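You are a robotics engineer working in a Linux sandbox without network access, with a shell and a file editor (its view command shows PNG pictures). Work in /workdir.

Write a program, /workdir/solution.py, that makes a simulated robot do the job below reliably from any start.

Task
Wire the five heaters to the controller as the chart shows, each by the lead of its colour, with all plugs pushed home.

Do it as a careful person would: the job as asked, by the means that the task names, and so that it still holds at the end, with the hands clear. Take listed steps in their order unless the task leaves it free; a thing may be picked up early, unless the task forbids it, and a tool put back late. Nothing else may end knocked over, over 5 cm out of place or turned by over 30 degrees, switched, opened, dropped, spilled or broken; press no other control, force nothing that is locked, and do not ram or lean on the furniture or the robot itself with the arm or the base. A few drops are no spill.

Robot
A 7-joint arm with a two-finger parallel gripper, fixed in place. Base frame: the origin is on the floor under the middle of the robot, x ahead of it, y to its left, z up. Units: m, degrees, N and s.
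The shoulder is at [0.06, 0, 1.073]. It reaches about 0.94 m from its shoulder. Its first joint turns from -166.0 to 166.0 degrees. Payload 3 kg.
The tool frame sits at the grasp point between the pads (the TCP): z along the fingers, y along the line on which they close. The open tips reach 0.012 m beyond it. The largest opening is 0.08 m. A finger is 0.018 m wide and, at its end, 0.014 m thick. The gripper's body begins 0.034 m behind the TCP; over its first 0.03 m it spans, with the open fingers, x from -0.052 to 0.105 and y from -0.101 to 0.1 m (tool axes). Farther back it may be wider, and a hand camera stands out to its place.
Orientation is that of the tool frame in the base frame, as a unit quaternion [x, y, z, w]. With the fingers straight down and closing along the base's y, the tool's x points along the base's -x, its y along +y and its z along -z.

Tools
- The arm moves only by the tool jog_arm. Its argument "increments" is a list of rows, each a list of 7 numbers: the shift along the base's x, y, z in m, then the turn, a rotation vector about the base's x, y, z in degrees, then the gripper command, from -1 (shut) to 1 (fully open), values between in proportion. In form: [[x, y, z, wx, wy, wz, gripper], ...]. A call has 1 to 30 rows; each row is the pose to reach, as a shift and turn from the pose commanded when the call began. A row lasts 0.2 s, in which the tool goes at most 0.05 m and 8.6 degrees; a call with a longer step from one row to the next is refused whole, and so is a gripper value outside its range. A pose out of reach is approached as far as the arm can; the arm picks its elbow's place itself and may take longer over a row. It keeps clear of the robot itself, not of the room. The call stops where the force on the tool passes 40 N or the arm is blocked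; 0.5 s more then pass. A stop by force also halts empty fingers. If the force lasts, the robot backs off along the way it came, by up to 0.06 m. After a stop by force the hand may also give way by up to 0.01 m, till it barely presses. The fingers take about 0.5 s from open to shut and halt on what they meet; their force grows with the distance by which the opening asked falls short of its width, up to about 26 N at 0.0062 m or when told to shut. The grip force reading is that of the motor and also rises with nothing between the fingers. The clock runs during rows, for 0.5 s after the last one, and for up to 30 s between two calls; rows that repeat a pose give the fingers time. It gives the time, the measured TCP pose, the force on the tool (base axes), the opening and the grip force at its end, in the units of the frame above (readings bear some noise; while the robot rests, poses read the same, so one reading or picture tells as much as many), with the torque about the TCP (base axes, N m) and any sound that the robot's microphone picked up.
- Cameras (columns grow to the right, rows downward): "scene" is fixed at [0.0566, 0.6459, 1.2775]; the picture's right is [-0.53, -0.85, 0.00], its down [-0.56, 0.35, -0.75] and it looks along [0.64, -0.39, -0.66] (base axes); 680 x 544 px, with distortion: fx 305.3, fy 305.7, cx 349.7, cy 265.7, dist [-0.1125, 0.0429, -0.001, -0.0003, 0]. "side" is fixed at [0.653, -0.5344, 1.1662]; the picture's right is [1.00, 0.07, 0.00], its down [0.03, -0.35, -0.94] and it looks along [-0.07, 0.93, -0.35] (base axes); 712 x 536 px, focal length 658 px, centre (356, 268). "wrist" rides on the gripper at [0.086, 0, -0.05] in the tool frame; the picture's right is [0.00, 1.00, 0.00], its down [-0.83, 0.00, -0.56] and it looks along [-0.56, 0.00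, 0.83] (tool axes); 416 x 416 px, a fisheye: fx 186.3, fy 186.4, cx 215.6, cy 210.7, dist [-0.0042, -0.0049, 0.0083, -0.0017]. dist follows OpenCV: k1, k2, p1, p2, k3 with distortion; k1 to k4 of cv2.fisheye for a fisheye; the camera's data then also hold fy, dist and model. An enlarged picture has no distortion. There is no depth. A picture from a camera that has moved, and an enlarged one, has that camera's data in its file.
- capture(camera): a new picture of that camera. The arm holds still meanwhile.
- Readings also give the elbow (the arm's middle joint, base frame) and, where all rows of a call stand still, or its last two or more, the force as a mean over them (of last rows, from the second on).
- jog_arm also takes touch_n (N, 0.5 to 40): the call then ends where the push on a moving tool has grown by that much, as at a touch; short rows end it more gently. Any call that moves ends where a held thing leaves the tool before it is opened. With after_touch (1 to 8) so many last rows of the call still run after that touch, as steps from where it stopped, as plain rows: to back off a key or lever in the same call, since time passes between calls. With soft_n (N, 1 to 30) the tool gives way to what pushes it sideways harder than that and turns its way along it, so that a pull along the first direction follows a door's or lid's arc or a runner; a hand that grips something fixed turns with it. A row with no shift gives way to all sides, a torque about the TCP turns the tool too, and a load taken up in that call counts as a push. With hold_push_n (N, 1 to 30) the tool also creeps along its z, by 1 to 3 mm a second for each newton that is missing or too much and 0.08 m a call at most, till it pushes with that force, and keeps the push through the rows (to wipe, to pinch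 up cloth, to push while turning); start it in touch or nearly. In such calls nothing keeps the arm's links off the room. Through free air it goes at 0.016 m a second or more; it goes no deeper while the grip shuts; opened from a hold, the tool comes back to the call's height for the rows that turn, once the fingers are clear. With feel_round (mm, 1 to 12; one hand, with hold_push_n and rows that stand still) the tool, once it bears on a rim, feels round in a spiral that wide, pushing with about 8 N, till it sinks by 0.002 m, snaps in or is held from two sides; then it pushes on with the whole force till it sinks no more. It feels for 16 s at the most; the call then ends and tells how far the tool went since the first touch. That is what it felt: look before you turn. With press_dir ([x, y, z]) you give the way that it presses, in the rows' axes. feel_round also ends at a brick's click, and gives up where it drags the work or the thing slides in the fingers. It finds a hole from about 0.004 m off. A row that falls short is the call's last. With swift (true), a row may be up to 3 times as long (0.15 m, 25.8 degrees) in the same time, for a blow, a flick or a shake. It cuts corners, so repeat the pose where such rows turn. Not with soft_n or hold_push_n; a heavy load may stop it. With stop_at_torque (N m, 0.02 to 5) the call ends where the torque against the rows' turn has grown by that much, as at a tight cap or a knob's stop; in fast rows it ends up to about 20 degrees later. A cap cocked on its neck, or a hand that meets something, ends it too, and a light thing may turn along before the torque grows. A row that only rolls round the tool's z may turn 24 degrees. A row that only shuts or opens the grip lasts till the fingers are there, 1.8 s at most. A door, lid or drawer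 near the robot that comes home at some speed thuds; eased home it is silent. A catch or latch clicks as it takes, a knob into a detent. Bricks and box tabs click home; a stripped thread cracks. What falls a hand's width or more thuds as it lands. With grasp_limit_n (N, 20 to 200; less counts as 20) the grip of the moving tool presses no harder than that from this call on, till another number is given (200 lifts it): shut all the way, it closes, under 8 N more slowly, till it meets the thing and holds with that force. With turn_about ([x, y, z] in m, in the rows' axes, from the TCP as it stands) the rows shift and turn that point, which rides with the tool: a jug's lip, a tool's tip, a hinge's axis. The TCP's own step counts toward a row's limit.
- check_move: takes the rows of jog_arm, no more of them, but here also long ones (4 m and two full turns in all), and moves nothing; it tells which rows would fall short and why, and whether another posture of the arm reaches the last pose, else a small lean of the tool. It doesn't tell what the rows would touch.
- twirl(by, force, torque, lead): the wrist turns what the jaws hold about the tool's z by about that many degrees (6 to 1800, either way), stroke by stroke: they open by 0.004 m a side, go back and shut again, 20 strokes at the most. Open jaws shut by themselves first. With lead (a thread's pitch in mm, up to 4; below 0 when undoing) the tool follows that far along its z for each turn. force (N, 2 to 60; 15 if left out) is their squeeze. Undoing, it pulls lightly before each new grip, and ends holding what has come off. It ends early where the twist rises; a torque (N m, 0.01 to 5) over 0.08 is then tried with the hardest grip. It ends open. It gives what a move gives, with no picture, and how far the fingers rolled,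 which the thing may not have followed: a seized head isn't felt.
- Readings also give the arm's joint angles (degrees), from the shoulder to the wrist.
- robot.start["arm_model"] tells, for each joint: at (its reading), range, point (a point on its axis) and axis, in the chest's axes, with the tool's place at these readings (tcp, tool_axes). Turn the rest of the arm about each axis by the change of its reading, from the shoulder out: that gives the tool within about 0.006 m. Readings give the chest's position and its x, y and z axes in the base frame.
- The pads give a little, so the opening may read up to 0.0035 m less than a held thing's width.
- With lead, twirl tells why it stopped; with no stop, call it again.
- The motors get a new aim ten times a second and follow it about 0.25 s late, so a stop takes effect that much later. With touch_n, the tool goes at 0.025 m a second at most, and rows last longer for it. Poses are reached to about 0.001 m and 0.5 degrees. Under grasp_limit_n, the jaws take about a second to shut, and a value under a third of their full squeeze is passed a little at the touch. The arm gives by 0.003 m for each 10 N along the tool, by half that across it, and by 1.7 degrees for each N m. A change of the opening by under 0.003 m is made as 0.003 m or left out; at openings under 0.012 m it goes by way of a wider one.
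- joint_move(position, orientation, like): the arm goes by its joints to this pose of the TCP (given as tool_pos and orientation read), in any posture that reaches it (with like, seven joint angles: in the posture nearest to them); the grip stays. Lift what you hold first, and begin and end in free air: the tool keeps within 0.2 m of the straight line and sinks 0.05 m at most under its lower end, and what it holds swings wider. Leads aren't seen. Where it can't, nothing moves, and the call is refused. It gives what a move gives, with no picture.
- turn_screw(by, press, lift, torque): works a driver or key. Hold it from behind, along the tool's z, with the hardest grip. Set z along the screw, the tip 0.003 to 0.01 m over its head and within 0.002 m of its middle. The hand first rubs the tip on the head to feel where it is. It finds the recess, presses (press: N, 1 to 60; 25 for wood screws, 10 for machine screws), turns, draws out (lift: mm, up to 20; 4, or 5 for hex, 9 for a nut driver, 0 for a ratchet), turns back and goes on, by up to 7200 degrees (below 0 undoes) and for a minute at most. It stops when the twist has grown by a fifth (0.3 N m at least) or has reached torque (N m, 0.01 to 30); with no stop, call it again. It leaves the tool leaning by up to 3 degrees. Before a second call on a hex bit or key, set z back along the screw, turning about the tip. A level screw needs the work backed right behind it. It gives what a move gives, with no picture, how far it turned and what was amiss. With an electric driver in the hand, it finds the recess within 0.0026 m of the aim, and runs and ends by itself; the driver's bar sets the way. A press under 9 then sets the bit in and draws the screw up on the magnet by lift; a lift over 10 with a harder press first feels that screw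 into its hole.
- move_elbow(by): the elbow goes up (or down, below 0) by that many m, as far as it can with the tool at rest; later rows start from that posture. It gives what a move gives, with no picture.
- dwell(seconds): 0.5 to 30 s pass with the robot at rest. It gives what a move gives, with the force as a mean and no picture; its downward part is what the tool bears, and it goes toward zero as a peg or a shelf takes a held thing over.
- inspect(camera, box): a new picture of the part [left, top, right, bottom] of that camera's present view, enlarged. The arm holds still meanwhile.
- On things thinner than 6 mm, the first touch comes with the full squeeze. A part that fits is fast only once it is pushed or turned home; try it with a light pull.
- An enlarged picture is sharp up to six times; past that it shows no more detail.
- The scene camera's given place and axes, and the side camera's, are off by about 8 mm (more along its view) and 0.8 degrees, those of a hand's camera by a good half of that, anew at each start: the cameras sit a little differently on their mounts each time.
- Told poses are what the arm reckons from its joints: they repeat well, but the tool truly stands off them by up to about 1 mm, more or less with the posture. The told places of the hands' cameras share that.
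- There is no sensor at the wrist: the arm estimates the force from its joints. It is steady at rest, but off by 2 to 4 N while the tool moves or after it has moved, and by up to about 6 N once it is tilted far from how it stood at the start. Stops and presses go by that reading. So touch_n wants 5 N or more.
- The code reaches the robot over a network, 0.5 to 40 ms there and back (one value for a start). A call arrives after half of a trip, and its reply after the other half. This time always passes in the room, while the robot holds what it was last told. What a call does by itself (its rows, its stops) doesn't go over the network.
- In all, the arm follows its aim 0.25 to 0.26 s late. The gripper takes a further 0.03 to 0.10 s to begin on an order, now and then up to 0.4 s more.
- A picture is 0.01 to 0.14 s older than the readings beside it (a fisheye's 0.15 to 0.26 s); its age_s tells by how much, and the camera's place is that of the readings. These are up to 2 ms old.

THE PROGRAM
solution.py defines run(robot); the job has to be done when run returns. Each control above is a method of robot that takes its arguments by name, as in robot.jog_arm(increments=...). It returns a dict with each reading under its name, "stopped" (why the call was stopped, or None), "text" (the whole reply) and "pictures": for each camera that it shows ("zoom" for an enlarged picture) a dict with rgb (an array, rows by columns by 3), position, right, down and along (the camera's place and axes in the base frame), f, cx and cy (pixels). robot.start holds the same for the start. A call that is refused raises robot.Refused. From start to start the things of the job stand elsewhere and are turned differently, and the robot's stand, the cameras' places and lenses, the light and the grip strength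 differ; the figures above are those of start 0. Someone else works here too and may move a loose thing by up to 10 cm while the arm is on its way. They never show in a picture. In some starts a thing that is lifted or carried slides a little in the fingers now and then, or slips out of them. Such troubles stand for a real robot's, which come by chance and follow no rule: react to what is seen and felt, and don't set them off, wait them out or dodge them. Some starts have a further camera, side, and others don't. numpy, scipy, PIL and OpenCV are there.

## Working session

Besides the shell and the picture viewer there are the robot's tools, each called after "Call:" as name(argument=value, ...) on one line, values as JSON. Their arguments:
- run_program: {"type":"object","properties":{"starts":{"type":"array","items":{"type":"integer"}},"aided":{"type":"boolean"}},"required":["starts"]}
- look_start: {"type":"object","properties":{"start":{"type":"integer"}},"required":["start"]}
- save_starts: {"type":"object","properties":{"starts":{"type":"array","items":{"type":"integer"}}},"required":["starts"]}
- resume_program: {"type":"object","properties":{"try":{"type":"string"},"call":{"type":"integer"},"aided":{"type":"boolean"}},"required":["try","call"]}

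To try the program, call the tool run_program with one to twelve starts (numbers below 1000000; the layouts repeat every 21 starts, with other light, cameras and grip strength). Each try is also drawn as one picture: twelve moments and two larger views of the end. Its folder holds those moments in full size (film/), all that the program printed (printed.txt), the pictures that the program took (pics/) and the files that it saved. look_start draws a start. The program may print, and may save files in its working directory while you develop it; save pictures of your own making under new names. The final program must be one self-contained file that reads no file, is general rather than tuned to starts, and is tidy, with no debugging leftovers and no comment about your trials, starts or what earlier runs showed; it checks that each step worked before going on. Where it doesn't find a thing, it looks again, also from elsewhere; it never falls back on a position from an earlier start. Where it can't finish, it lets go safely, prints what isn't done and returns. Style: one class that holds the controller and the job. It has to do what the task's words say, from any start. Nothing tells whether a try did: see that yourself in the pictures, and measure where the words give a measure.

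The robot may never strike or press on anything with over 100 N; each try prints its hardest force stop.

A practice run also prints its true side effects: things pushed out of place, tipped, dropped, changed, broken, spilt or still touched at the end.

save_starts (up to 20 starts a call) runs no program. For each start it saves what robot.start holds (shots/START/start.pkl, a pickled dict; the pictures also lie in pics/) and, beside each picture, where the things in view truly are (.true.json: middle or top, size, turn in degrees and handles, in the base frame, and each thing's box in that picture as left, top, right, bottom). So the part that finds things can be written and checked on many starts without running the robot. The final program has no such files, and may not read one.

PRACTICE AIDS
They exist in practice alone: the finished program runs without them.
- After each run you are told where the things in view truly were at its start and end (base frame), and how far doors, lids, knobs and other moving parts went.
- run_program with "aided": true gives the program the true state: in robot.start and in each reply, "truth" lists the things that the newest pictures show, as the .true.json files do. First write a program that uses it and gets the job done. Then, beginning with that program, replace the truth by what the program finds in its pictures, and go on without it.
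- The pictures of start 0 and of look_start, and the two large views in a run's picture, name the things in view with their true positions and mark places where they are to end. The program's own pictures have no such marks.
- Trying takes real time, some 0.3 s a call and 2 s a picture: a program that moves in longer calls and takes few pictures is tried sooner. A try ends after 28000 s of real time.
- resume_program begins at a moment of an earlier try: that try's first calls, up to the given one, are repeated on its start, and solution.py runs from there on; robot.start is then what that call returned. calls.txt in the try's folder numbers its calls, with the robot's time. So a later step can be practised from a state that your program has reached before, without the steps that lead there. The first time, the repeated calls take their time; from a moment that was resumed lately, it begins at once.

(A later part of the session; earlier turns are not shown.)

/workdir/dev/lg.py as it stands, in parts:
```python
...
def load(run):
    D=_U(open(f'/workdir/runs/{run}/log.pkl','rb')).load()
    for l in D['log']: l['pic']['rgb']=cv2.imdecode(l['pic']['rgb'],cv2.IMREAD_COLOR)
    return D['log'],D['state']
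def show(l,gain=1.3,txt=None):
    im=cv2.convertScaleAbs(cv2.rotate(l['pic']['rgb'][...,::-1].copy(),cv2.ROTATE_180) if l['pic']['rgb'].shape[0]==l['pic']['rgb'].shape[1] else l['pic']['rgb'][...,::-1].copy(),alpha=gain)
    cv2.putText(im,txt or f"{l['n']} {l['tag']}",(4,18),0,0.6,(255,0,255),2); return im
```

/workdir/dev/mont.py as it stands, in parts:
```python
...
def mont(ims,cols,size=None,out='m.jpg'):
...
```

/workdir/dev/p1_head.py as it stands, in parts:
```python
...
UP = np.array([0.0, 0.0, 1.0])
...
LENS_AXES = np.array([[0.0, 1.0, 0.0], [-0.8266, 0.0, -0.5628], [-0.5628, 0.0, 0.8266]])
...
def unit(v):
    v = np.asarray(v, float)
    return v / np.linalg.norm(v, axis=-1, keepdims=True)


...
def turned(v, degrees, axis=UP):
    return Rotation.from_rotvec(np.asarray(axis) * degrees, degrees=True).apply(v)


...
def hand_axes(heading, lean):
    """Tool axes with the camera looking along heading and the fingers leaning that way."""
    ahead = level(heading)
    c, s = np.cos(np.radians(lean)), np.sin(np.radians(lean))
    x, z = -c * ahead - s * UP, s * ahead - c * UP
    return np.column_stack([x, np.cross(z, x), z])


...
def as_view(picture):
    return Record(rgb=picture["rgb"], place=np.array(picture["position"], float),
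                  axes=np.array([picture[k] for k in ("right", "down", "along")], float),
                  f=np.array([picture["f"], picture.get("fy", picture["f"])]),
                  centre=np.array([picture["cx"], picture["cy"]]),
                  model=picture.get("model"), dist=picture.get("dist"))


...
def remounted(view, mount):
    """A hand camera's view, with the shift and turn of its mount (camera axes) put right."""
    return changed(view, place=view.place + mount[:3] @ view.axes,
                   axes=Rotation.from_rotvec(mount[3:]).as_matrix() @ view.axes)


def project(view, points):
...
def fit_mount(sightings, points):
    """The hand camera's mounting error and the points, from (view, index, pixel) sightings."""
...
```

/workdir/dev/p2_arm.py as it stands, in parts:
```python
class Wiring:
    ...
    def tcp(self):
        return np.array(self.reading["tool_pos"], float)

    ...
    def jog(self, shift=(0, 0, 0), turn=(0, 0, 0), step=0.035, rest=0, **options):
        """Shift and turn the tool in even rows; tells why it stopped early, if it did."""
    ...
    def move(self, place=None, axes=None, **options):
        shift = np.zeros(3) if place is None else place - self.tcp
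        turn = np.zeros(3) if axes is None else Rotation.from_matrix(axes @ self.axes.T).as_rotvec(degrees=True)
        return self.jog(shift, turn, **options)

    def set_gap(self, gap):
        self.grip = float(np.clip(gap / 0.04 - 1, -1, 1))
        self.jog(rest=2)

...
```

View /workdir/m.jpg

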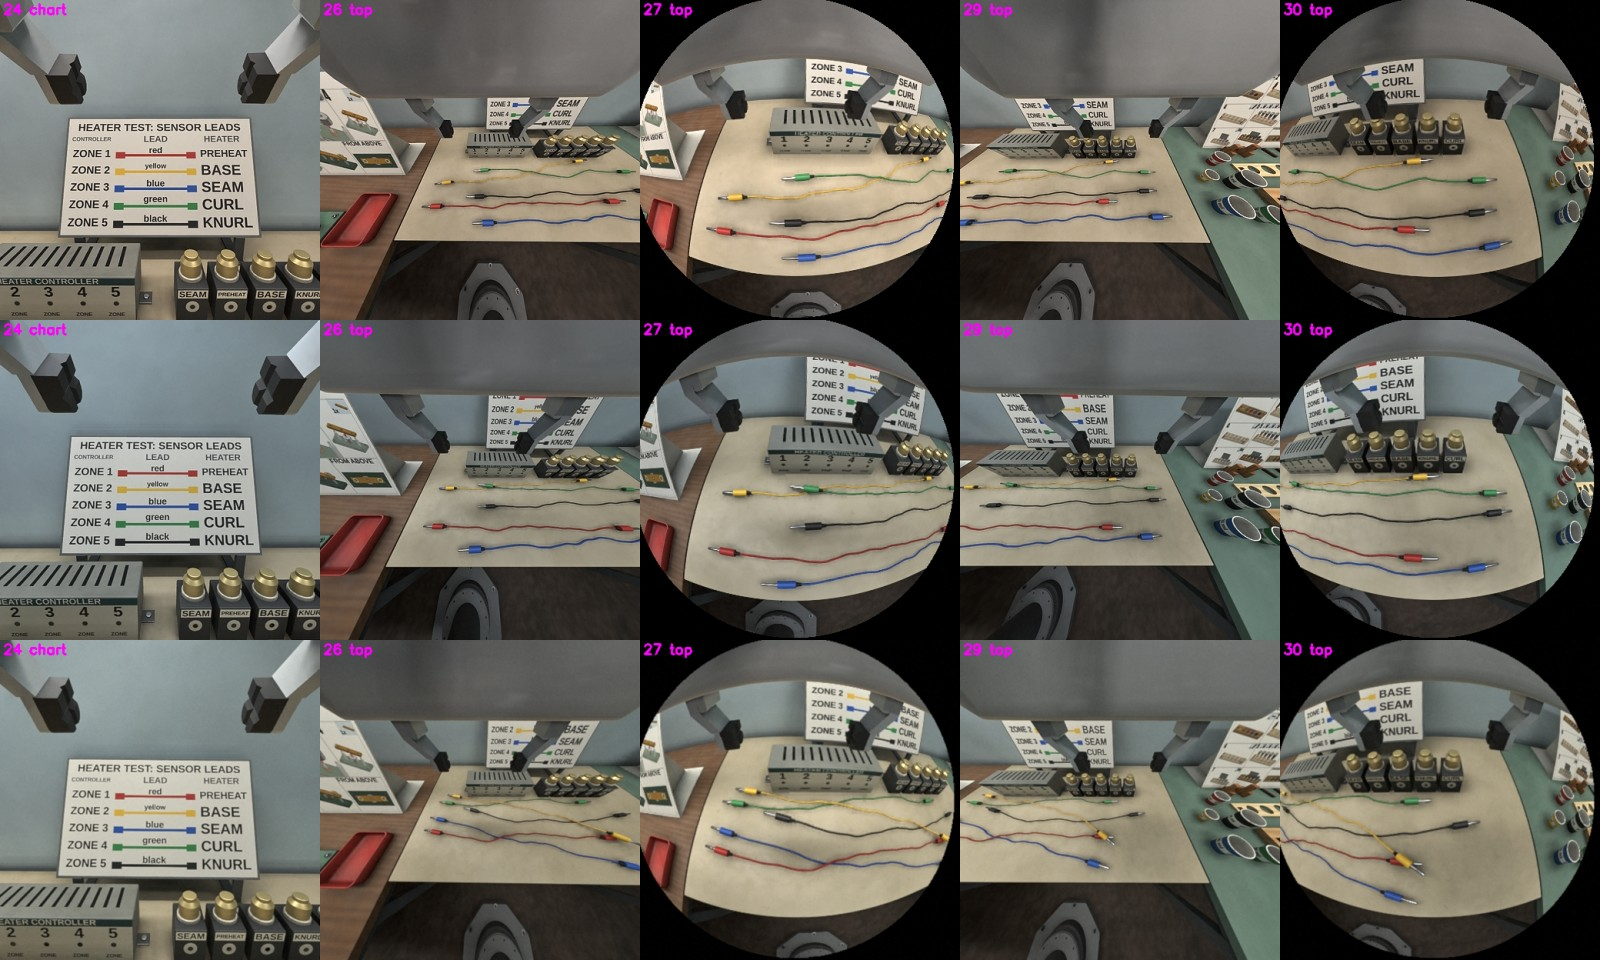

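```bash
cd /workdir; cat > dev/x2.py <<'EOF'
JOB=Wiring
def tr(spy,name,cam='side'):
    T=spy.capture(camera=cam)['truth']
    return [(t['name'],t['centre'],t.get('yaw'),t.get('tilt')) for t in T if name in t['name'] and 'lead' not in t['name']]
def experiment(j,spy):
    j.mount=np.r_[np.array([-0.5987,1.0998,-2.1385])/1000,np.radians([0.2039,-0.7037,-0.0209])]
    u=unit([1,-1,0]); v=unit([1,1,0]); Z=0.7295
    C=np.array([0.5542,0.5448,0.7655])
    d=turned([1,0,0],136); P=np.array([0.253,0.568,Z])-0.0085*d
    R=hand_axes(d,23); j.grip=0
    j.move(P+0.2*UP,R); j.move(P+0.05*UP,rest=2); j.move(P+0.0165*UP,R,step=0.01,rest=2)
    j.grip=-1; j.jog(rest=3)
    j.move(j.tcp+0.08*UP,rest=2)
    S=C-0.1*u
    R=hand_axes(v,23)
    T=S+0.009*UP-(0.016+0.030+0.008)*v
    j.move(T+0.05*UP-0.02*v,R,rest=2)
    j.move(T,R,rest=2); j.move(T,R,rest=2)
    spy.tag='before'
    spy.inspect(camera='wrist',box=[165,205,265,305])
    print(tr(spy,'red'))
    j.jog(0.045*v,step=0.004,touch_n=8); print(j.reading['text'])
    spy.tag='after'
    j.robot.dwell(seconds=0.5)
    spy.inspect(camera='wrist',box=[165,205,265,305])
    print(tr(spy,'red'))
EOF
cat dev/p1_head.py dev/p2_arm.py dev/debug.py dev/x2.py > solution.py
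```

```text
(no output)
```

Call:
run_program(starts=[0], aided=true)

```text
start 0: the program ran to its end; ended at 21 s after 14 calls; force stops 0; side effects: red lead a is still touched; picture: runs/006_start0/film.png
truly, at the start (base frame, m): red lead middle [0.465, 0.365, 0.733]; red plug middle [0.253, 0.568, 0.737], turned -134.0 degrees; red plug middle [0.68, 0.164, 0.737], turned 47.0 degrees; yellow lead middle [0.551, 0.434, 0.733]; yellow plug middle [0.318, 0.611, 0.737], turned -128.0 degrees; yellow plug middle [0.795, 0.272, 0.737], turned 52.0 degrees; blue lead middle [0.554, 0.222, 0.733]; blue plug middle [0.34, 0.424, 0.737], turned 48.0 degrees; blue plug middle [0.768, 0.021, 0.737], turned 49.0 degrees; green lead middle [0.656, 0.336, 0.733]; green plug middle [0.455, 0.547, 0.737], turned 51.0 degrees; green plug middle [0.862, 0.131, 0.737], turned -136.0 degrees; black lead middle [0.585, 0.289, 0.733]; black plug middle [0.371, 0.491, 0.737], turned -134.0 degrees; black plug middle [0.801, 0.09, 0.737], turned 47.0 degrees
truly, at the end (base frame, m): red lead middle [0.479, 0.376, 0.739]; red plug middle [0.47, 0.603, 0.766], turned 137.0 degrees; red plug middle [0.67, 0.172, 0.738], turned 50.0 degrees; yellow lead middle [0.551, 0.434, 0.733]; yellow plug middle [0.318, 0.611, 0.737], turned -128.0 degrees; yellow plug middle [0.795, 0.272, 0.737], turned 52.0 degrees; blue lead middle [0.554, 0.222, 0.733]; blue plug middle [0.34, 0.424, 0.738], turned 48.0 degrees; blue plug middle [0.768, 0.021, 0.737], turned 49.0 degrees; green lead middle [0.656, 0.336, 0.733]; green plug middle [0.455, 0.547, 0.737], turned 51.0 degrees; green plug middle [0.862, 0.131, 0.737], turned -136.0 degrees; black lead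 middle [0.585, 0.289, 0.733]; black plug middle [0.371, 0.491, 0.737], turned -134.0 degrees; black plug middle [0.801, 0.09, 0.737], turned 47.0 degrees; scrap tray middle [0.106, 0.682, 0.745], turned -45.0 degrees
   #1 t4.4 d[-134.0, 371.0, -159.3] w[27, -11, 134]  p[0.2593, 0.5623, 0.929] F[0.4, -1.2, 0.8] g0.04 q[59, 17, 8, 122, 32, 38, -94]  
   #2 t6.3 d[-0.2, -0.2, -149.5] w[0, 0, 0]  p[0.259, 0.5618, 0.78] F[-0.4, 0.2, 1.0] g0.04 q[58, 35, 11, 118, 40, 24, -106]  
   #3 t8.0 d[0.1, 0.3, -34.0] w[0, 0, 0]  p[0.2586, 0.5619, 0.7462] F[1.0, -0.2, 0.4] g0.04 q[58, 40, 12, 116, 43, 21, -110]  
   #4 t9.5 d[0.0, 0.0, 0.0] w[0, 0, 0]  p[0.2586, 0.5619, 0.7462] F[1.0, -0.1, 0.4] g0.0139 q[58, 40, 12, 116, 43, 21, -110]  
   #5 t11.1 d[0.0, 0.0, 80.0] w[0, 0, 0]  p[0.2588, 0.5621, 0.8253] F[0.6, 0.0, 0.9] g0.0139 q[58, 29, 10, 120, 39, 27, -103]  
   #6 t14.6 d[172.4, 1.1, -0.8] w[0, 0, -91]  p[0.4317, 0.5634, 0.8255] F[-0.8, 0.1, 0.2] g0.0139 q[88, 42, -28, 110, 46, 13, -19]  
   #7 t15.9 d[13.6, 13.9, -51.0] w[0, 0, 0]  p[0.4448, 0.5768, 0.7738] F[-0.1, -0.1, 0.7] g0.0139 q[82, 50, -23, 103, 47, 10, -20]  
   #8 t17.0 d[0.5, 0.5, 0.7] w[0, 0, 0]  p[0.4459, 0.5776, 0.7751] F[-0.2, -0.7, 0.1] g0.0139 q[82, 50, -23, 103, 47, 11, -20]  
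[('red plug', [0.451, 0.584, 0.767], 138.0, 90), ('red plug', [0.67, 0.171, 0.738], -141.0, 90)]
   #11 t19.5 d[31.8, 31.8, 0.0] w[0, 0, 0] {'touch_n': 8} p[0.4641, 0.5973, 0.7748] F[0.1, 0.8, -0.7] g0.0139 q[81, 54, -24, 97, 45, 14, -17] stopped in row 9: the force on the tool changed by as much as was asked; the commanded pos 
clock: 19.5
tool_pos: [0.4641, 0.5973, 0.7748]
orientation: [-0.377, 0.905, 0.075, 0.183]
contact_force: [0.1, 0.8, -0.7]
wrist_torque: [0.07, -0.24, 0.05]
finger_gap: 0.0139
gripper_force: 26.2
joint angles: [81.4, 53.8, -24.5, 96.9, 44.6, 14.4, -17.0]
elbow: [0.1392, 0.291, 1.1989]
joints allow a turn about the tool's z of: [150.0, -260.0]
chest position: [-0.0, 0.0001, 1.073]
chest axes: [[1.0, 0.0, 0.0], [0.0, 1.0, -0.0001], [0.0, 0.0001, 1.0]]
stopped in row 9: the force on the tool changed by as much as was asked; the commanded pose now lies on the row's line, as far along as the tool got
[('red plug', [0.47, 0.603, 0.766], 137.0, 90), ('red plug', [0.67, 0.172, 0.738], 50.0, 90)]
real 25 cpu 1
```

```bash
cd /workdir; cat runs/006_start0/calls.txt; python -c "
from dev.lg import *
log,st=load('006_start0')
ims=[]
from dev.geo import project
for l in log:
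    im=show(l)
    if im.shape[0]!=416:
        x,y=project(l['pic'],[0.47,0.603,0.766]).astype(int); im=cv2.resize(im[y-60:y+60,x-60:x+60],(416,416),interpolation=cv2.INTER_CUBIC)
    ims.append(im)
mont(ims,4,400,'m.jpg')
"
```

```text
1 4.4 s jog_arm
2 6.3 s jog_arm
3 8.0 s jog_arm
4 9.5 s jog_arm
5 11.1 s jog_arm
6 14.6 s jog_arm
7 15.9 s jog_arm
8 17.0 s jog_arm
9 17.1 s inspect
10 17.1 s capture
11 19.5 s jog_arm
12 20.5 s dwell
13 20.5 s inspect
14 20.6 s capture
```

View /workdir/m.jpg

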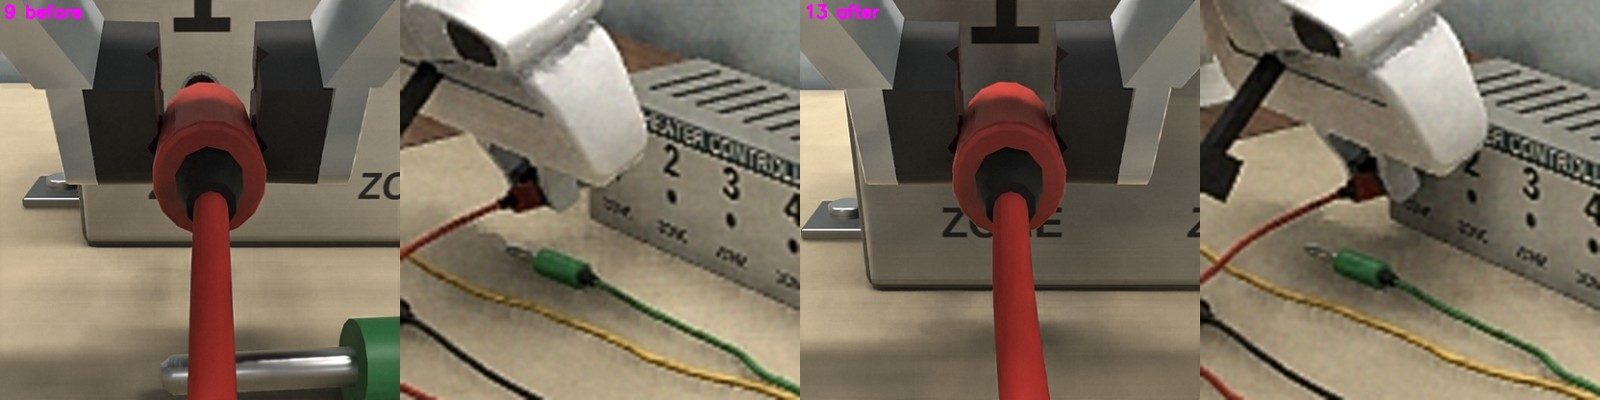

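```bash
cd /workdir; cat > dev/x3.py <<'EOF'
JOB=Wiring
def tr(spy,name,cam='side'):
    T=spy.capture(camera=cam)['truth']
    return [(t['name'],t['centre'],t.get('yaw'),t.get('tilt')) for t in T if name in t['name'] and 'lead' not in t['name']][:1]
class W(Wiring):
    def __init__(s,robot):
        s.robot=robot; s.grip=-1; s.settled=True; s.mount=np.zeros(6)
        s.reading=robot.dwell(seconds=0.5)
        s.fisheye=as_view(robot.capture(camera='wrist')['pictures']['wrist'])
JOB=W
def experiment(j,spy):
    u=unit([1,-1,0]); v=unit([1,1,0]); Z=0.7295
    C=np.array([0.5542,0.5448,0.7655])
    spy.verbose=False
    for k in range(11):
        j.jog(0.002*v,rest=2); r=j.reading
        print(k,round((j.tcp-C)@v*1000,1),(np.array(r['contact_force'])@np.array([u,v,UP]).T).round(1),r['wrist_torque'],r['stopped'],[l for l in r['text'].split('\n') if 'sound' in l or 'click' in l or 'hear' in l], tr(spy,'red') if k%3==1 else '')
        if r['stopped']: break
    print(list(j.reading))
    spy.inspect(camera='wrist',box=[165,205,265,305])
    j.jog(-0.004*v,rest=2)
    j.set_gap(0.024); j.jog(0.06*UP-0.04*v,rest=2); spy.inspect(camera='wrist',box=[165,205,265,305])
    print(tr(spy,'red'))
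EOF
cat dev/p1_head.py dev/p2_arm.py dev/debug.py dev/x3.py > solution.py
```

```text
(no output)
```

Call:
resume_program(try="006_start0", call=12, aided=true)

```text
start 0: the program ran to its end; ended at 38 s after 23 calls; force stops 0; side effects: none; picture: runs/007_start0/film.png
truly, at the start (base frame, m): red lead middle [0.465, 0.365, 0.733]; red plug middle [0.253, 0.568, 0.737], turned -134.0 degrees; red plug middle [0.68, 0.164, 0.737], turned 47.0 degrees; yellow lead middle [0.551, 0.434, 0.733]; yellow plug middle [0.318, 0.611, 0.737], turned -128.0 degrees; yellow plug middle [0.795, 0.272, 0.737], turned 52.0 degrees; blue lead middle [0.554, 0.222, 0.733]; blue plug middle [0.34, 0.424, 0.737], turned 48.0 degrees; blue plug middle [0.768, 0.021, 0.737], turned 49.0 degrees; green lead middle [0.656, 0.336, 0.733]; green plug middle [0.455, 0.547, 0.737], turned 51.0 degrees; green plug middle [0.862, 0.131, 0.737], turned -136.0 degrees; black lead middle [0.585, 0.289, 0.733]; black plug middle [0.371, 0.491, 0.737], turned -134.0 degrees; black plug middle [0.801, 0.09, 0.737], turned 47.0 degrees
truly, at the end (base frame, m): red lead middle [0.482, 0.379, 0.74]; red plug middle [0.478, 0.612, 0.766], turned 134.0 degrees; red plug middle [0.67, 0.172, 0.738], turned 47.0 degrees; yellow lead middle [0.551, 0.434, 0.733]; yellow plug middle [0.318, 0.611, 0.737], turned -128.0 degrees; yellow plug middle [0.795, 0.272, 0.737], turned 52.0 degrees; blue lead middle [0.554, 0.222, 0.733]; blue plug middle [0.34, 0.424, 0.738], turned 48.0 degrees; blue plug middle [0.768, 0.021, 0.737], turned 49.0 degrees; green lead middle [0.656, 0.336, 0.733]; green plug middle [0.455, 0.547, 0.737], turned 51.0 degrees; green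 plug middle [0.862, 0.131, 0.737], turned -136.0 degrees; black lead middle [0.585, 0.289, 0.733]; black plug middle [0.371, 0.491, 0.738], turned -134.0 degrees; black plug middle [0.801, 0.09, 0.737], turned 47.0 degrees; scrap tray middle [0.106, 0.682, 0.745], turned -45.0 degrees
0 -26.4 [-0.6 -6.6  1.5] [0.09, -0.3, 0.03] None [] 
1 -26.0 [ 0.1 -8.9  1.9] [0.16, -0.29, 0.05] None [] [('red plug', [0.47, 0.604, 0.766], 137.0, 90)]
2 -25.0 [ -0.1 -13.4   2.7] [0.16, -0.21, 0.1] None [] 
3 -21.5 [ 0.1 -9.8  0.5] [0.02, -0.23, 0.13] None [] 
4 -19.8 [-0.7 -9.6  0.7] [0.04, -0.23, 0.29] None [] [('red plug', [0.474, 0.608, 0.766], 136.0, 90)]
5 -17.6 [-0.9 -9.7  1.4] [0.09, -0.29, 0.18] None [] 
6 -15.6 [-1.2 -9.5  1.5] [0.17, -0.27, 0.2] None ['heard: snap'] 
7 -14.4 [ -0.7 -10.5   1.9] [0.15, -0.21, 0.25] None [] [('red plug', [0.478, 0.612, 0.766], 136.0, 90)]
8 -14.3 [ -0.  -16.8   2.1] [0.09, -0.22, 0.21] None [] 
9 -14.2 [ -0.6 -23.8   3.6] [0.08, -0.18, 0.23] None [] 
10 -13.9 [  0.6 -29.6   5. ] [-0.02, -0.15, 0.21] None [] [('red plug', [0.478, 0.612, 0.766], 134.0, 90)]
['stopped', 'text', 'clock', 'tool_pos', 'orientation', 'contact_force', 'mean force', 'wrist_torque', 'finger_gap', 'gripper_force', 'joint angles', 'elbow', "joints allow a turn about the tool's z of", 'chest position', 'chest axes', 'truth', 'pictures']
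[('red plug', [0.478, 0.612, 0.766], 134.0, 90)]
real 26 cpu 1
```

```bash
cd /workdir; cat > dev/resume.py <<'EOF'
def tr(spy,name,cam='side'):
    T=spy.capture(camera=cam)['truth']
    return [(t['centre'],t.get('yaw'),t.get('tilt')) for t in T if name in t['name'] and 'lead' not in t['name']]
class W(Wiring):
    def __init__(s,robot):
        s.robot=robot; s.grip=-1; s.settled=True; s.mount=np.zeros(6)
        s.reading=robot.dwell(seconds=0.5)
        s.fisheye=as_view(robot.capture(camera='wrist')['pictures']['wrist'])
JOB=W
u=unit([1,-1,0]); v=unit([1,1,0]); Z=0.7295; B=np.array([u,v,UP]).T
EOF
cat > dev/x4.py <<'EOF'
def experiment(j,spy):
    C=np.array([0.5542,0.5448,0.7655]); S=C-0.1*u
    spy.verbose=False; R=hand_axes(v,23)
    for du,dz in [(0,0),(1,0),(2,0),(3,0),(4,0),(-1,0),(-2,0),(-3,0),(-4,0),(-5,0),(-1,1),(-1,2),(-1,3),(-1,-1),(-1,-2),(-1,-3),(-1,4),(-1,-4)]:
        T=S+0.009*UP-0.050*v+du*u/1000+dz*UP/1000
        j.move(T,R,rest=2); j.move(T,R,rest=2); p0=(j.tcp-S)@B*1000; f0=np.array(j.reading['contact_force'])
        st=j.jog(0.016*v,step=0.002,touch_n=6); r=j.reading
        print(du,dz,p0.round(1),((j.tcp-S)@B*1000).round(1),((r['contact_force']-f0)@B).round(1),bool(st), tr(spy,'red')[0] if st else '')
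        j.jog(-0.016*v,step=0.008)
EOF
cat dev/p1_head.py dev/p2_arm.py dev/debug.py dev/resume.py dev/x4.py > solution.py
```

```text
(no output)
```

Call:
resume_program(try="006_start0", call=8, aided=true)

```text
start 0: the program ran to its end; ended at 108 s after 86 calls; force stops 0; side effects: red lead a is still touched; picture: runs/008_start0/film.png
truly, at the start (base frame, m): red lead middle [0.465, 0.365, 0.733]; red plug middle [0.253, 0.568, 0.737], turned -134.0 degrees; red plug middle [0.68, 0.164, 0.737], turned 47.0 degrees; yellow lead middle [0.551, 0.434, 0.733]; yellow plug middle [0.318, 0.611, 0.737], turned -128.0 degrees; yellow plug middle [0.795, 0.272, 0.737], turned 52.0 degrees; blue lead middle [0.554, 0.222, 0.733]; blue plug middle [0.34, 0.424, 0.737], turned 48.0 degrees; blue plug middle [0.768, 0.021, 0.737], turned 49.0 degrees; green lead middle [0.656, 0.336, 0.733]; green plug middle [0.455, 0.547, 0.737], turned 51.0 degrees; green plug middle [0.862, 0.131, 0.737], turned -136.0 degrees; black lead middle [0.585, 0.289, 0.733]; black plug middle [0.371, 0.491, 0.737], turned -134.0 degrees; black plug middle [0.801, 0.09, 0.737], turned 47.0 degrees
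truly, at the end (base frame, m): red lead middle [0.466, 0.363, 0.738]; red plug middle [0.446, 0.58, 0.762], turned 153.0 degrees; red plug middle [0.67, 0.172, 0.738], turned 48.0 degrees; yellow lead middle [0.551, 0.434, 0.733]; yellow plug middle [0.318, 0.611, 0.737], turned -128.0 degrees; yellow plug middle [0.795, 0.272, 0.737], turned 52.0 degrees; blue lead middle [0.554, 0.222, 0.733]; blue plug middle [0.34, 0.424, 0.738], turned 48.0 degrees; blue plug middle [0.768, 0.021, 0.737], turned 49.0 degrees; green lead middle [0.656, 0.336, 0.733]; green plug middle [0.455, 0.547, 0.737], turned 51.0 degrees; green plug middle [0.862, 0.131, 0.737], turned -136.0 degrees; black lead middle [0.585, 0.289, 0.733]; black plug middle [0.371, 0.491, 0.738], turned -134.0 degrees; black plug middle [0.801, 0.09, 0.737], turned 47.0 degrees; scrap tray middle [0.106, 0.682, 0.745], turned -45.0 degrees
0 0 [ -0.2 -49.6   9.1] [ -0.8 -34.1   8.8] [-1.3 -1.3  1.3] False 
1 0 [  1.6 -49.6   9.6] [  1.3 -43.7   8.8] [-1.1 -1.6  0.7] True ([0.459, 0.59, 0.766], 136.0, 90)
2 0 [  1.6 -50.3   8.5] [  0.6 -43.1   8.6] [-1.7 -0.7  1. ] True ([0.459, 0.591, 0.766], 136.0, 90)
3 0 [  3.3 -49.1   9.3] [  2.1 -44.3   9.3] [0.4 0.2 0. ] True ([0.459, 0.589, 0.767], 134.0, 90)
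4 0 [  3.6 -50.2   8.7] [  3.4 -44.5   8.4] [-0.8 -0.9  0.2] True ([0.46, 0.588, 0.766], 134.0, 90)
-1 0 [ -1.2 -50.    8.7] [ -1.  -34.4   8.7] [-0.8 -1.6  0.4] False 
-2 0 [ -2.  -49.6   8.9] [ -1.9 -34.9   8.5] [ 0.8 -2.5 -0.8] False 
-3 0 [ -3.4 -49.7   8.6] [ -2.2 -36.9   8.6] [ 3.  -0.1 -0.1] True ([0.462, 0.597, 0.766], 132.0, 91)
-4 0 [ -3.8 -49.2   9.2] [ -3.1 -42.9   9. ] [ 0.9 -0.9 -0.1] True ([0.457, 0.593, 0.766], 132.0, 91)
-5 0 [ -5.1 -49.6   8.9] [ -4.1 -43.7   8. ] [ 0.9 -1.5  0.8] True ([0.456, 0.594, 0.765], 130.0, 91)
-1 1 [ -0.9 -49.9  10.2] [ -0.9 -34.7   9.7] [-0.5 -3.  -1.7] False 
-1 2 [ -0.8 -50.1  11.1] [ -1.  -35.1  10.3] [ 0.3 -3.8 -0.9] False 
-1 3 [ -0.7 -50.2  11.6] [ -0.8 -34.9  10.9] [-1.6 -1.   1.1] False 
-1 -1 [ -0.9 -50.6   8.7] [ -0.7 -44.1   8.4] [-0.6 -0.1 -0.3] True ([0.457, 0.591, 0.765], 149.0, 87)
-1 -2 [ -1.6 -49.9   6.7] [ -1.7 -44.7   6.8] [ 0.9 -0.9  0.6] True ([0.457, 0.591, 0.763], 148.0, 87)
-1 -3 [ -1.5 -50.1   5.8] [ -0.3 -44.4   5.8] [-0.4 -0.8  0.6] True ([0.458, 0.59, 0.762], 148.0, 87)
-1 4 [ -1.  -50.3  12.4] [ -1.  -42.7  13.1] [-0.1  0.6  0.7] True ([0.458, 0.592, 0.769], 154.0, 86)
-1 -4 [ -1.2 -49.6   5. ] [ -1.5 -44.2   5.1] [ 0.4 -1.3  1.5] True ([0.457, 0.591, 0.761], 153.0, 86)
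real 176 cpu 1
```

```bash
cd /workdir; cat > dev/x5.py <<'EOF'
def experiment(j,spy):
    C=np.array([0.5542,0.5448,0.7655]); S=C-0.1*u
    spy.verbose=False; R=hand_axes(v,23)
    for du,dz in [(1.5,1),(-1,3.6),(-1,-1.6),(-3.5,3),(1.5,-1.5)]:
        T=S+0.009*UP-0.048*v+du*u/1000+dz*UP/1000
        j.move(T,R,rest=2); j.move(T,R,rest=2); p0=(j.tcp-S)@B*1000; t0=j.reading['clock']
        st=j.jog(0.008*v,step=0.002,touch_n=5)
        p1=(j.tcp-S)@B*1000
        j.jog(rest=2,hold_push_n=8,feel_round=4,press_dir=[float(a) for a in v]); r=j.reading
        print(du,dz,p0.round(1),p1.round(1),((j.tcp-S)@B*1000).round(1),(np.array(r['contact_force'])@B).round(1),round(r['clock']-t0), tr(spy,'red')[0],r['text'].split('\n')[-2:][1][:300])
        j.jog((-0.05-(j.tcp-S)@v)*v,step=0.008)
EOF
cat dev/p1_head.py dev/p2_arm.py dev/debug.py dev/resume.py dev/x5.py > solution.py
```

```text
(no output)
```

Call:
resume_program(try="006_start0", call=8, aided=true)

```text
start 0: the program ran to its end; ended at 66 s after 32 calls; force stops 0; side effects: red lead a is still touched; picture: runs/009_start0/film.png
truly, at the start (base frame, m): red lead middle [0.465, 0.365, 0.733]; red plug middle [0.253, 0.568, 0.737], turned -134.0 degrees; red plug middle [0.68, 0.164, 0.737], turned 47.0 degrees; yellow lead middle [0.551, 0.434, 0.733]; yellow plug middle [0.318, 0.611, 0.737], turned -128.0 degrees; yellow plug middle [0.795, 0.272, 0.737], turned 52.0 degrees; blue lead middle [0.554, 0.222, 0.733]; blue plug middle [0.34, 0.424, 0.737], turned 48.0 degrees; blue plug middle [0.768, 0.021, 0.737], turned 49.0 degrees; green lead middle [0.656, 0.336, 0.733]; green plug middle [0.455, 0.547, 0.737], turned 51.0 degrees; green plug middle [0.862, 0.131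, 0.737], turned -136.0 degrees; black lead middle [0.585, 0.289, 0.733]; black plug middle [0.371, 0.491, 0.737], turned -134.0 degrees; black plug middle [0.801, 0.09, 0.737], turned 47.0 degrees
truly, at the end (base frame, m): red lead middle [0.47, 0.368, 0.738]; red plug middle [0.453, 0.587, 0.766], turned 136.0 degrees; red plug middle [0.67, 0.172, 0.738], turned 48.0 degrees; yellow lead middle [0.551, 0.434, 0.733]; yellow plug middle [0.318, 0.611, 0.737], turned -128.0 degrees; yellow plug middle [0.795, 0.272, 0.737], turned 52.0 degrees; blue lead middle [0.554, 0.222, 0.733]; blue plug middle [0.34, 0.424, 0.738], turned 48.0 degrees; blue plug middle [0.768, 0.021, 0.737], turned 49.0 degrees; green lead middle [0.656, 0.336, 0.733]; green plug middle [0.455, 0.547, 0.737], turned 51.0 degrees; green plug middle [0.862, 0.131, 0.737], turned -136.0 degrees; black lead middle [0.585, 0.289, 0.733]; black plug middle [0.37, 0.49, 0.738], turned 53.0 degrees; black plug middle [0.8, 0.089, 0.737], turned 50.0 degrees; scrap tray middle [0.106, 0.682, 0.745], turned -45.0 degrees
1.5 1 [  1.2 -48.   10.2] [  1.  -43.4   9.8] [ -0.8 -26.3   9.4] [-0.7 -1.7 -0.6] 6 ([0.47, 0.604, 0.766], 139.0, 89) stopped in row 3: it sank and bears again, or is held from two sides; the commanded pose is now the measured one
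-1 3.6 [ -1.3 -48.   12.5] [ -1.6 -43.3  11.4] [ -2.  -26.1   9. ] [ 1.1 -0.9  0.1] 6 ([0.47, 0.605, 0.766], 135.0, 90) stopped in row 3: it sank and bears again, or is held from two sides; the commanded pose is now the measured one
-1 -1.6 [ -1.5 -47.7   7.1] [ -1.5 -44.3   7.8] [ -2.1 -32.5   9.8] [ 0.3  0.7 -0.9] 7 ([0.465, 0.6, 0.767], 139.0, 89) stopped in row 3: it sank and bears again, or is held from two sides; the commanded pose is now the measured one
-3.5 3 [ -3.5 -48.1  11.9] [ -3.2 -43.7  11.6] [ -2.4 -33.4  10.2] [-1.1 -1.1 -0.4] 5 ([0.464, 0.599, 0.767], 143.0, 88) stopped in row 3: it sank and bears again, or is held from two sides; the commanded pose is now the measured one
1.5 -1.5 [  1.6 -47.7   6.8] [  1.7 -44.3   8.2] [ -0.7 -26.    8.6] [-0.9 -1.1 -0.7] 7 ([0.47, 0.604, 0.766], 135.0, 90) stopped in row 3: it sank and bears again, or is held from two sides; the commanded pose is now the measured one
real 83 cpu 1
```

```bash
cd /workdir; cat > dev/x6.py <<'EOF'
def experiment(j,spy):
    C=np.array([0.5542,0.5448,0.7655]); S=C-0.1*u
    j.grip=-1
    # hand over the inserted plug
    spy.verbose=False
    j.jog(0.10*UP)
    R=hand_axes(-u,23)
    for ds in (-0.02,):
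        T=S-0.115*v+ds*u; T[2]=Z+0.09
        j.move(T,R,rest=2); j.move(T-0.05*UP,R,rest=2)
        st=j.jog(-0.035*UP,step=0.003,touch_n=6); print('over plug',ds,j.tcp[2]-Z,j.reading['wrist_torque'],bool(st))
        spy.inspect(camera='side',box=[130,180,330,330])
        j.jog(0.07*UP)
    d=turned([1,0,0],-38); P=np.array([0.795,0.272,Z+0.0075])-0.0095*d
    R=hand_axes(turned(d,90),28); z=R[:,2]
    j.grip=0.042/0.04-1
    j.move(P-0.1*z+0.05*UP,R); j.move(P-0.06*z,R,rest=2); spy.inspect(camera='wrist',box=[145,170,285,310])
    j.move(P-0.026*z,R,rest=2)
    st=j.jog(0.02*z,step=0.002,touch_n=5); print('touch',(j.tcp-P)@R*1000,j.reading['contact_force'],bool(st),tr(spy,'yellow')[-1])
    spy.inspect(camera='wrist',box=[145,190,285,330])
    j.grip=-1; j.jog(rest=3); print('shut',j.reading['finger_gap'],j.reading['gripper_force'],j.reading['contact_force'],tr(spy,'yellow')[-1])
    spy.inspect(camera='wrist',box=[145,190,285,330])
    j.jog(-0.05*z,rest=2); print('up',j.reading['finger_gap'],tr(spy,'yellow')[-1])
    spy.inspect(camera='wrist',box=[145,190,285,330])
    j.jog(-0.095*v,turn=(0,0,20),rest=2); print('moved',j.reading['finger_gap'],tr(spy,'yellow')[-1])
    st=j.jog(-0.035*UP,step=0.01); st=j.jog(-0.02*UP,step=0.003,touch_n=5); print('down',j.tcp[2]-Z,tr(spy,'yellow')[-1])
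    j.set_gap(0.045); j.jog(0.06*UP,rest=2); print('free',tr(spy,'yellow')[-1])
    spy.inspect(camera='wrist',box=[145,120,285,260])
EOF
cat dev/p1_head.py dev/p2_arm.py dev/debug.py dev/resume.py dev/x6.py > solution.py; tail -8 runs/007_start0/calls.txt
```

```text
28 34.1 s jog_arm
29 34.1 s capture
30 34.2 s inspect
31 35.4 s jog_arm
32 36.9 s jog_arm
33 38.4 s jog_arm
34 38.5 s inspect
35 38.5 s capture
```

Call:
resume_program(try="007_start0", call=33, aided=true)

```text
start 0: the program ran to its end; ended at 68 s after 30 calls; force stops 0; side effects: none; picture: runs/010_start0/film.png
truly, at the start (base frame, m): red lead middle [0.465, 0.365, 0.733]; red plug middle [0.253, 0.568, 0.737], turned -134.0 degrees; red plug middle [0.68, 0.164, 0.737], turned 47.0 degrees; yellow lead middle [0.551, 0.434, 0.733]; yellow plug middle [0.318, 0.611, 0.737], turned -128.0 degrees; yellow plug middle [0.795, 0.272, 0.737], turned 52.0 degrees; blue lead middle [0.554, 0.222, 0.733]; blue plug middle [0.34, 0.424, 0.737], turned 48.0 degrees; blue plug middle [0.768, 0.021, 0.737], turned 49.0 degrees; green lead middle [0.656, 0.336, 0.733]; green plug middle [0.455, 0.547, 0.737], turned 51.0 degrees; green plug middle [0.862, 0.131, 0.737], turned -136.0 degrees; black lead middle [0.585, 0.289, 0.733]; black plug middle [0.371, 0.491, 0.737], turned -134.0 degrees; black plug middle [0.801, 0.09, 0.737], turned 47.0 degrees
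truly, at the end (base frame, m): red lead middle [0.482, 0.379, 0.74]; red plug middle [0.478, 0.612, 0.766], turned 134.0 degrees; red plug middle [0.67, 0.172, 0.738], turned 47.0 degrees; yellow lead middle [0.525, 0.399, 0.734]; yellow plug middle [0.323, 0.605, 0.738], turned 53.0 degrees; yellow plug middle [0.713, 0.188, 0.738], turned -108.0 degrees; blue lead middle [0.554, 0.222, 0.733]; blue plug middle [0.34, 0.424, 0.738], turned 48.0 degrees; blue plug middle [0.768, 0.021, 0.737], turned 49.0 degrees; green lead middle [0.645, 0.326, 0.733]; green plug middle [0.458, 0.546, 0.738], turned 33.0 degrees; green plug middle [0.863, 0.132, 0.738], turned -149.0 degrees; black lead middle [0.585, 0.289, 0.733]; black plug middle [0.371, 0.491, 0.738], turned -134.0 degrees; black plug middle [0.801, 0.09, 0.737], turned 47.0 degrees; blue sample cup middle [0.924, -0.101, 0.758], turned -45.0 degrees
over plug -0.02 0.01849999999999996 [0.0, 0.04, 0.0] True
touch [ -1.1156  -0.4896 -16.2821] [0.7, -0.2, 3.4] True ([0.995, -0.037, 0.751], -45.0, 0)
shut 0.031 25.9 [-0.1, 0.0, 4.5] ([0.995, -0.037, 0.751], -45.0, 0)
up 0.031 ([0.995, -0.037, 0.751], -45.0, 0)
moved 0.031 ([0.713, 0.191, 0.78], 102.0, 91)
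down 0.023299999999999987 ([0.713, 0.191, 0.738], 101.0, 91)
free ([0.713, 0.188, 0.738], -108.0, 89)
real 44 cpu 1
```

```bash
cd /workdir; python -c "
from dev.lg import *
log,st=load('010_start0')
ims=[show(l) for l in log if l['box']]
mont(ims,3,416,'m.jpg')
"
```

```text
(no output)
```

View /workdir/m.jpg

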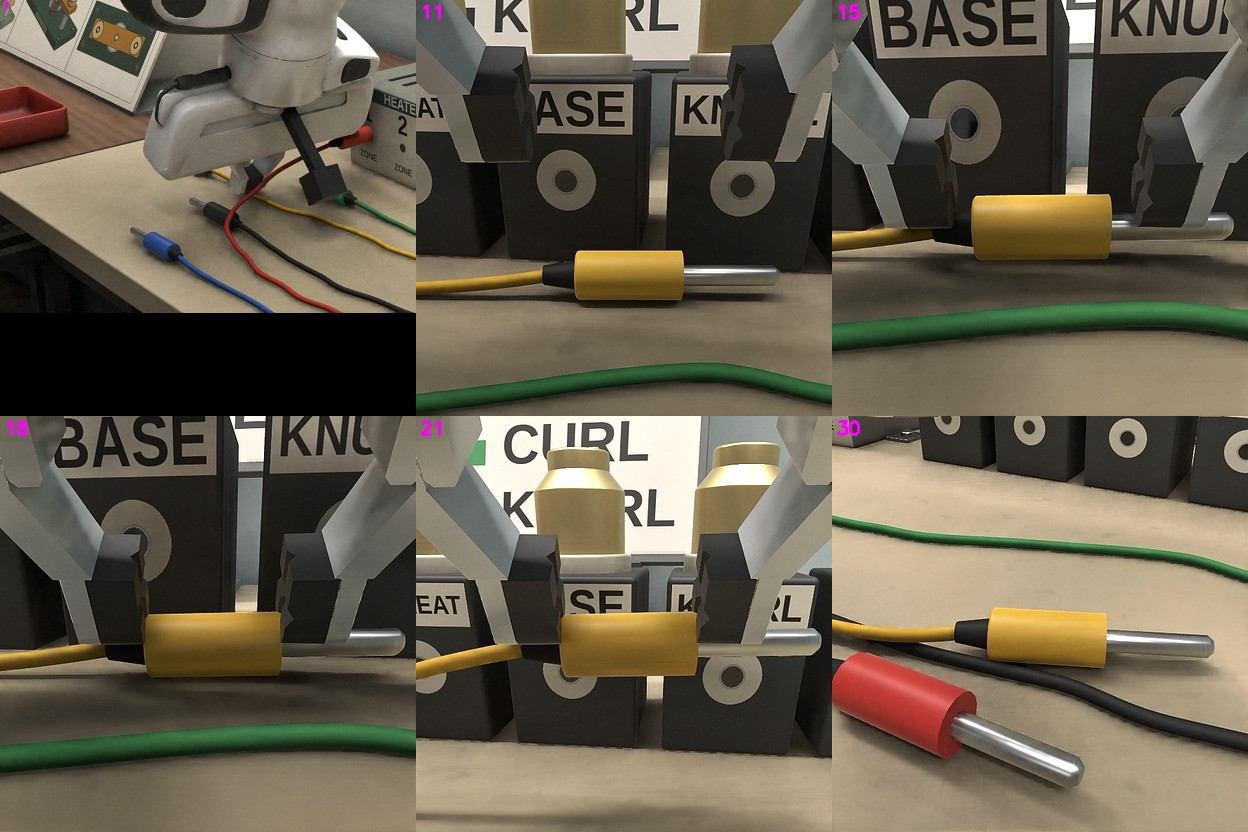

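```bash
cd /workdir; python - <<'EOF'
from dev.lg import *
for r in ['005_start0','010_start0']:
    log,st=load(r)
    for l in log:
        if l['box'] and l['pic']['rgb'].shape[1]==416:
            p=l['pic']; b=np.array(l['box']); 
            ang=(b-[215.6,210.7,215.6,210.7])/186.3
            print(b,b[2]-b[0],round(p['f']),round(p['cx']),round(p['cy']),'box tan',np.tan(ang).round(2),'got',(np.array([-p['cx'],-p['cy'],416-p['cx'],416-p['cy']])/p['f']).round(2))
EOF
cat > dev/cov.py <<'EOF'
exec(open('/workdir/dev/p1_head.py').read())
np.set_printoptions(precision=2,suppress=True,linewidth=200)
rng=np.random.default_rng(0)
inw=np.array([0,1.,0]); right=np.array([1.,0,0])
rows=[np.array([[s,0,.036] for s in np.arange(-2,3)*.05]),np.array([[.331+s,0,.03] for s in np.arange(-2,3)*.058])]
P=np.concatenate(rows)
def views(spec):
    out=[]
    for k,row in enumerate(rows):
        for swing,lean,dist,aside in spec:
            A=hand_axes(turned(inw,swing),lean); ax=LENS_AXES@A.T
            place=row[2]+aside*right-dist*ax[2]
            out.append((k,Record(place=place,axes=ax,f=np.array([1,1])*208/ (0.14/dist),centre=np.zeros(2),model=None)))
    return out
def test(spec):
    V=views(spec); E=[]
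    for it in range(25):
        S=[]
        for k,v in V:
            tv=remounted(v,np.r_[rng.normal(0,.0003,3),rng.normal(0,np.radians(.05),3)])
            for i in range(5*k,5*k+5): S.append((v,i,project(tv,P[i])+rng.normal(0,.15,2)))
        m,p,miss=fit_mount(S,P); E.append(np.r_[m[:3]*1000,np.degrees(m[3:]),(p-P)[[0,2,7]].ravel()*1000])
    print(spec,'\n ',np.sqrt(np.mean(np.square(E),0)))
test([(0,25,.2,0),(32,12,.24,0),(0,0,.22,0),(-32,30,.24,0)])
test([(0,25,.2,0),(35,10,.24,0),(0,0,.22,0),(-35,30,.24,0),(0,25,.38,0)])
test([(0,25,.19,0),(35,5,.24,0),(0,-5,.2,-.07),(0,-5,.2,.07),(-35,30,.22,0)])
test([(0,25,.19,0),(40,5,.22,0),(0,15,.2,-.09),(0,15,.2,.09),(-40,30,.22,0),(0,-12,.2,0)])
EOF
python dev/cov.py
```

```text
[135  98 363 326] 228 217 132 204 box tan [-0.46 -0.69  1.01  0.71] got [-0.61 -0.94  1.31  0.97]
[ 36 119 223 306] 187 236 404 202 box tan [-1.44 -0.54  0.04  0.56] got [-1.71 -0.86  0.05  0.91]
[208 119 395 305] 187 238 12 204 box tan [-0.04 -0.54  1.44  0.55] got [-0.05 -0.86  1.7   0.89]
[ 69  98 296 326] 227 218 284 204 box tan [-1.   -0.69  0.46  0.71] got [-1.3  -0.94  0.61  0.97]
[ 95  99 336 340] 241 218 208 186 box tan [-0.76 -0.68  0.75  0.83] got [-0.96 -0.86  0.95  1.05]
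[ 98 113 292 306] 194 307 260 211 box tan [-0.73 -0.58  0.43  0.56] got [-0.85 -0.69  0.51  0.67]
[ 96  99 332 334] 236 230 212 194 box tan [-0.75 -0.68  0.72  0.78] got [-0.92 -0.84  0.89  0.97]
[144 115 334 304] 190 314 148 211 box tan [-0.4  -0.56  0.74  0.55] got [-0.47 -0.67  0.85  0.65]
[ 95  98 337 340] 242 216 207 188 box tan [-0.76 -0.69  0.76  0.83] got [-0.96 -0.87  0.97  1.06]
[ 97 112 291 306] 194 304 263 212 box tan [-0.74 -0.59  0.43  0.56] got [-0.87 -0.7   0.5   0.67]
[ 98  98 334 334] 236 230 207 195 box tan [-0.73 -0.69  0.74  0.78] got [-0.9  -0.85  0.91  0.96]
[143 115 333 305] 190 313 150 210 box tan [-0.41 -0.56  0.73  0.55] got [-0.48 -0.67  0.85  0.66]
[106 104 324 322] 218 267 209 202 box tan [-0.67 -0.64  0.66  0.68] got [-0.78 -0.76  0.77  0.8 ]
[118   8 367 257] 249 97 208 208 box tan [-0.58 -1.91  1.06  0.25] got [-2.14 -2.14  2.15  2.15]
[ 60   7 309 257] 249 97 208 208 box tan [-1.1  -1.93  0.55  0.25] got [-2.14 -2.14  2.15  2.15]
[145 170 285 310] 140 471 210 116 box tan [-0.4  -0.22  0.39  0.59] got [-0.45 -0.25  0.44  0.64]
[145 190 285 330] 140 446 210 57 box tan [-0.4  -0.11  0.39  0.75] got [-0.47 -0.13  0.46  0.81]
[145 190 285 330] 140 446 210 57 box tan [-0.4  -0.11  0.39  0.75] got [-0.47 -0.13  0.46  0.81]
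[145 190 285 330] 140 446 210 57 box tan [-0.4  -0.11  0.39  0.75] got [-0.47 -0.13  0.46  0.81]
[145 120 285 260] 140 481 210 274 box tan [-0.4  -0.53  0.39  0.27] got [-0.44 -0.57  0.43  0.3 ]
[(0, 25, 0.2, 0), (32, 12, 0.24, 0), (0, 0, 0.22, 0), (-32, 30, 0.24, 0)] 
  [1.27 0.96 1.61 0.11 0.26 0.47 0.96 0.85 1.23 0.66 0.52 0.99 0.63 0.55 1.02]
[(0, 25, 0.2, 0), (35, 10, 0.24, 0), (0, 0, 0.22, 0), (-35, 30, 0.24, 0), (0, 25, 0.38, 0)] 
  [0.79 1.15 0.63 0.12 0.13 0.47 0.62 0.84 1.31 0.6  0.37 1.09 0.63 0.39 1.14]
[(0, 25, 0.19, 0), (35, 5, 0.24, 0), (0, -5, 0.2, -0.07), (0, -5, 0.2, 0.07), (-35, 30, 0.22, 0)] 
  [0.68 0.88 0.82 0.19 0.12 0.13 0.59 0.43 0.71 0.49 0.33 0.74 0.48 0.37 0.75]
[(0, 25, 0.19, 0), (40, 5, 0.22, 0), (0, 15, 0.2, -0.09), (0, 15, 0.2, 0.09), (-40, 30, 0.22, 0), (0, -12, 0.2, 0)] 
  [0.64 0.54 0.53 0.11 0.14 0.08 0.43 0.34 0.6  0.38 0.28 0.6  0.35 0.27 0.49]
```

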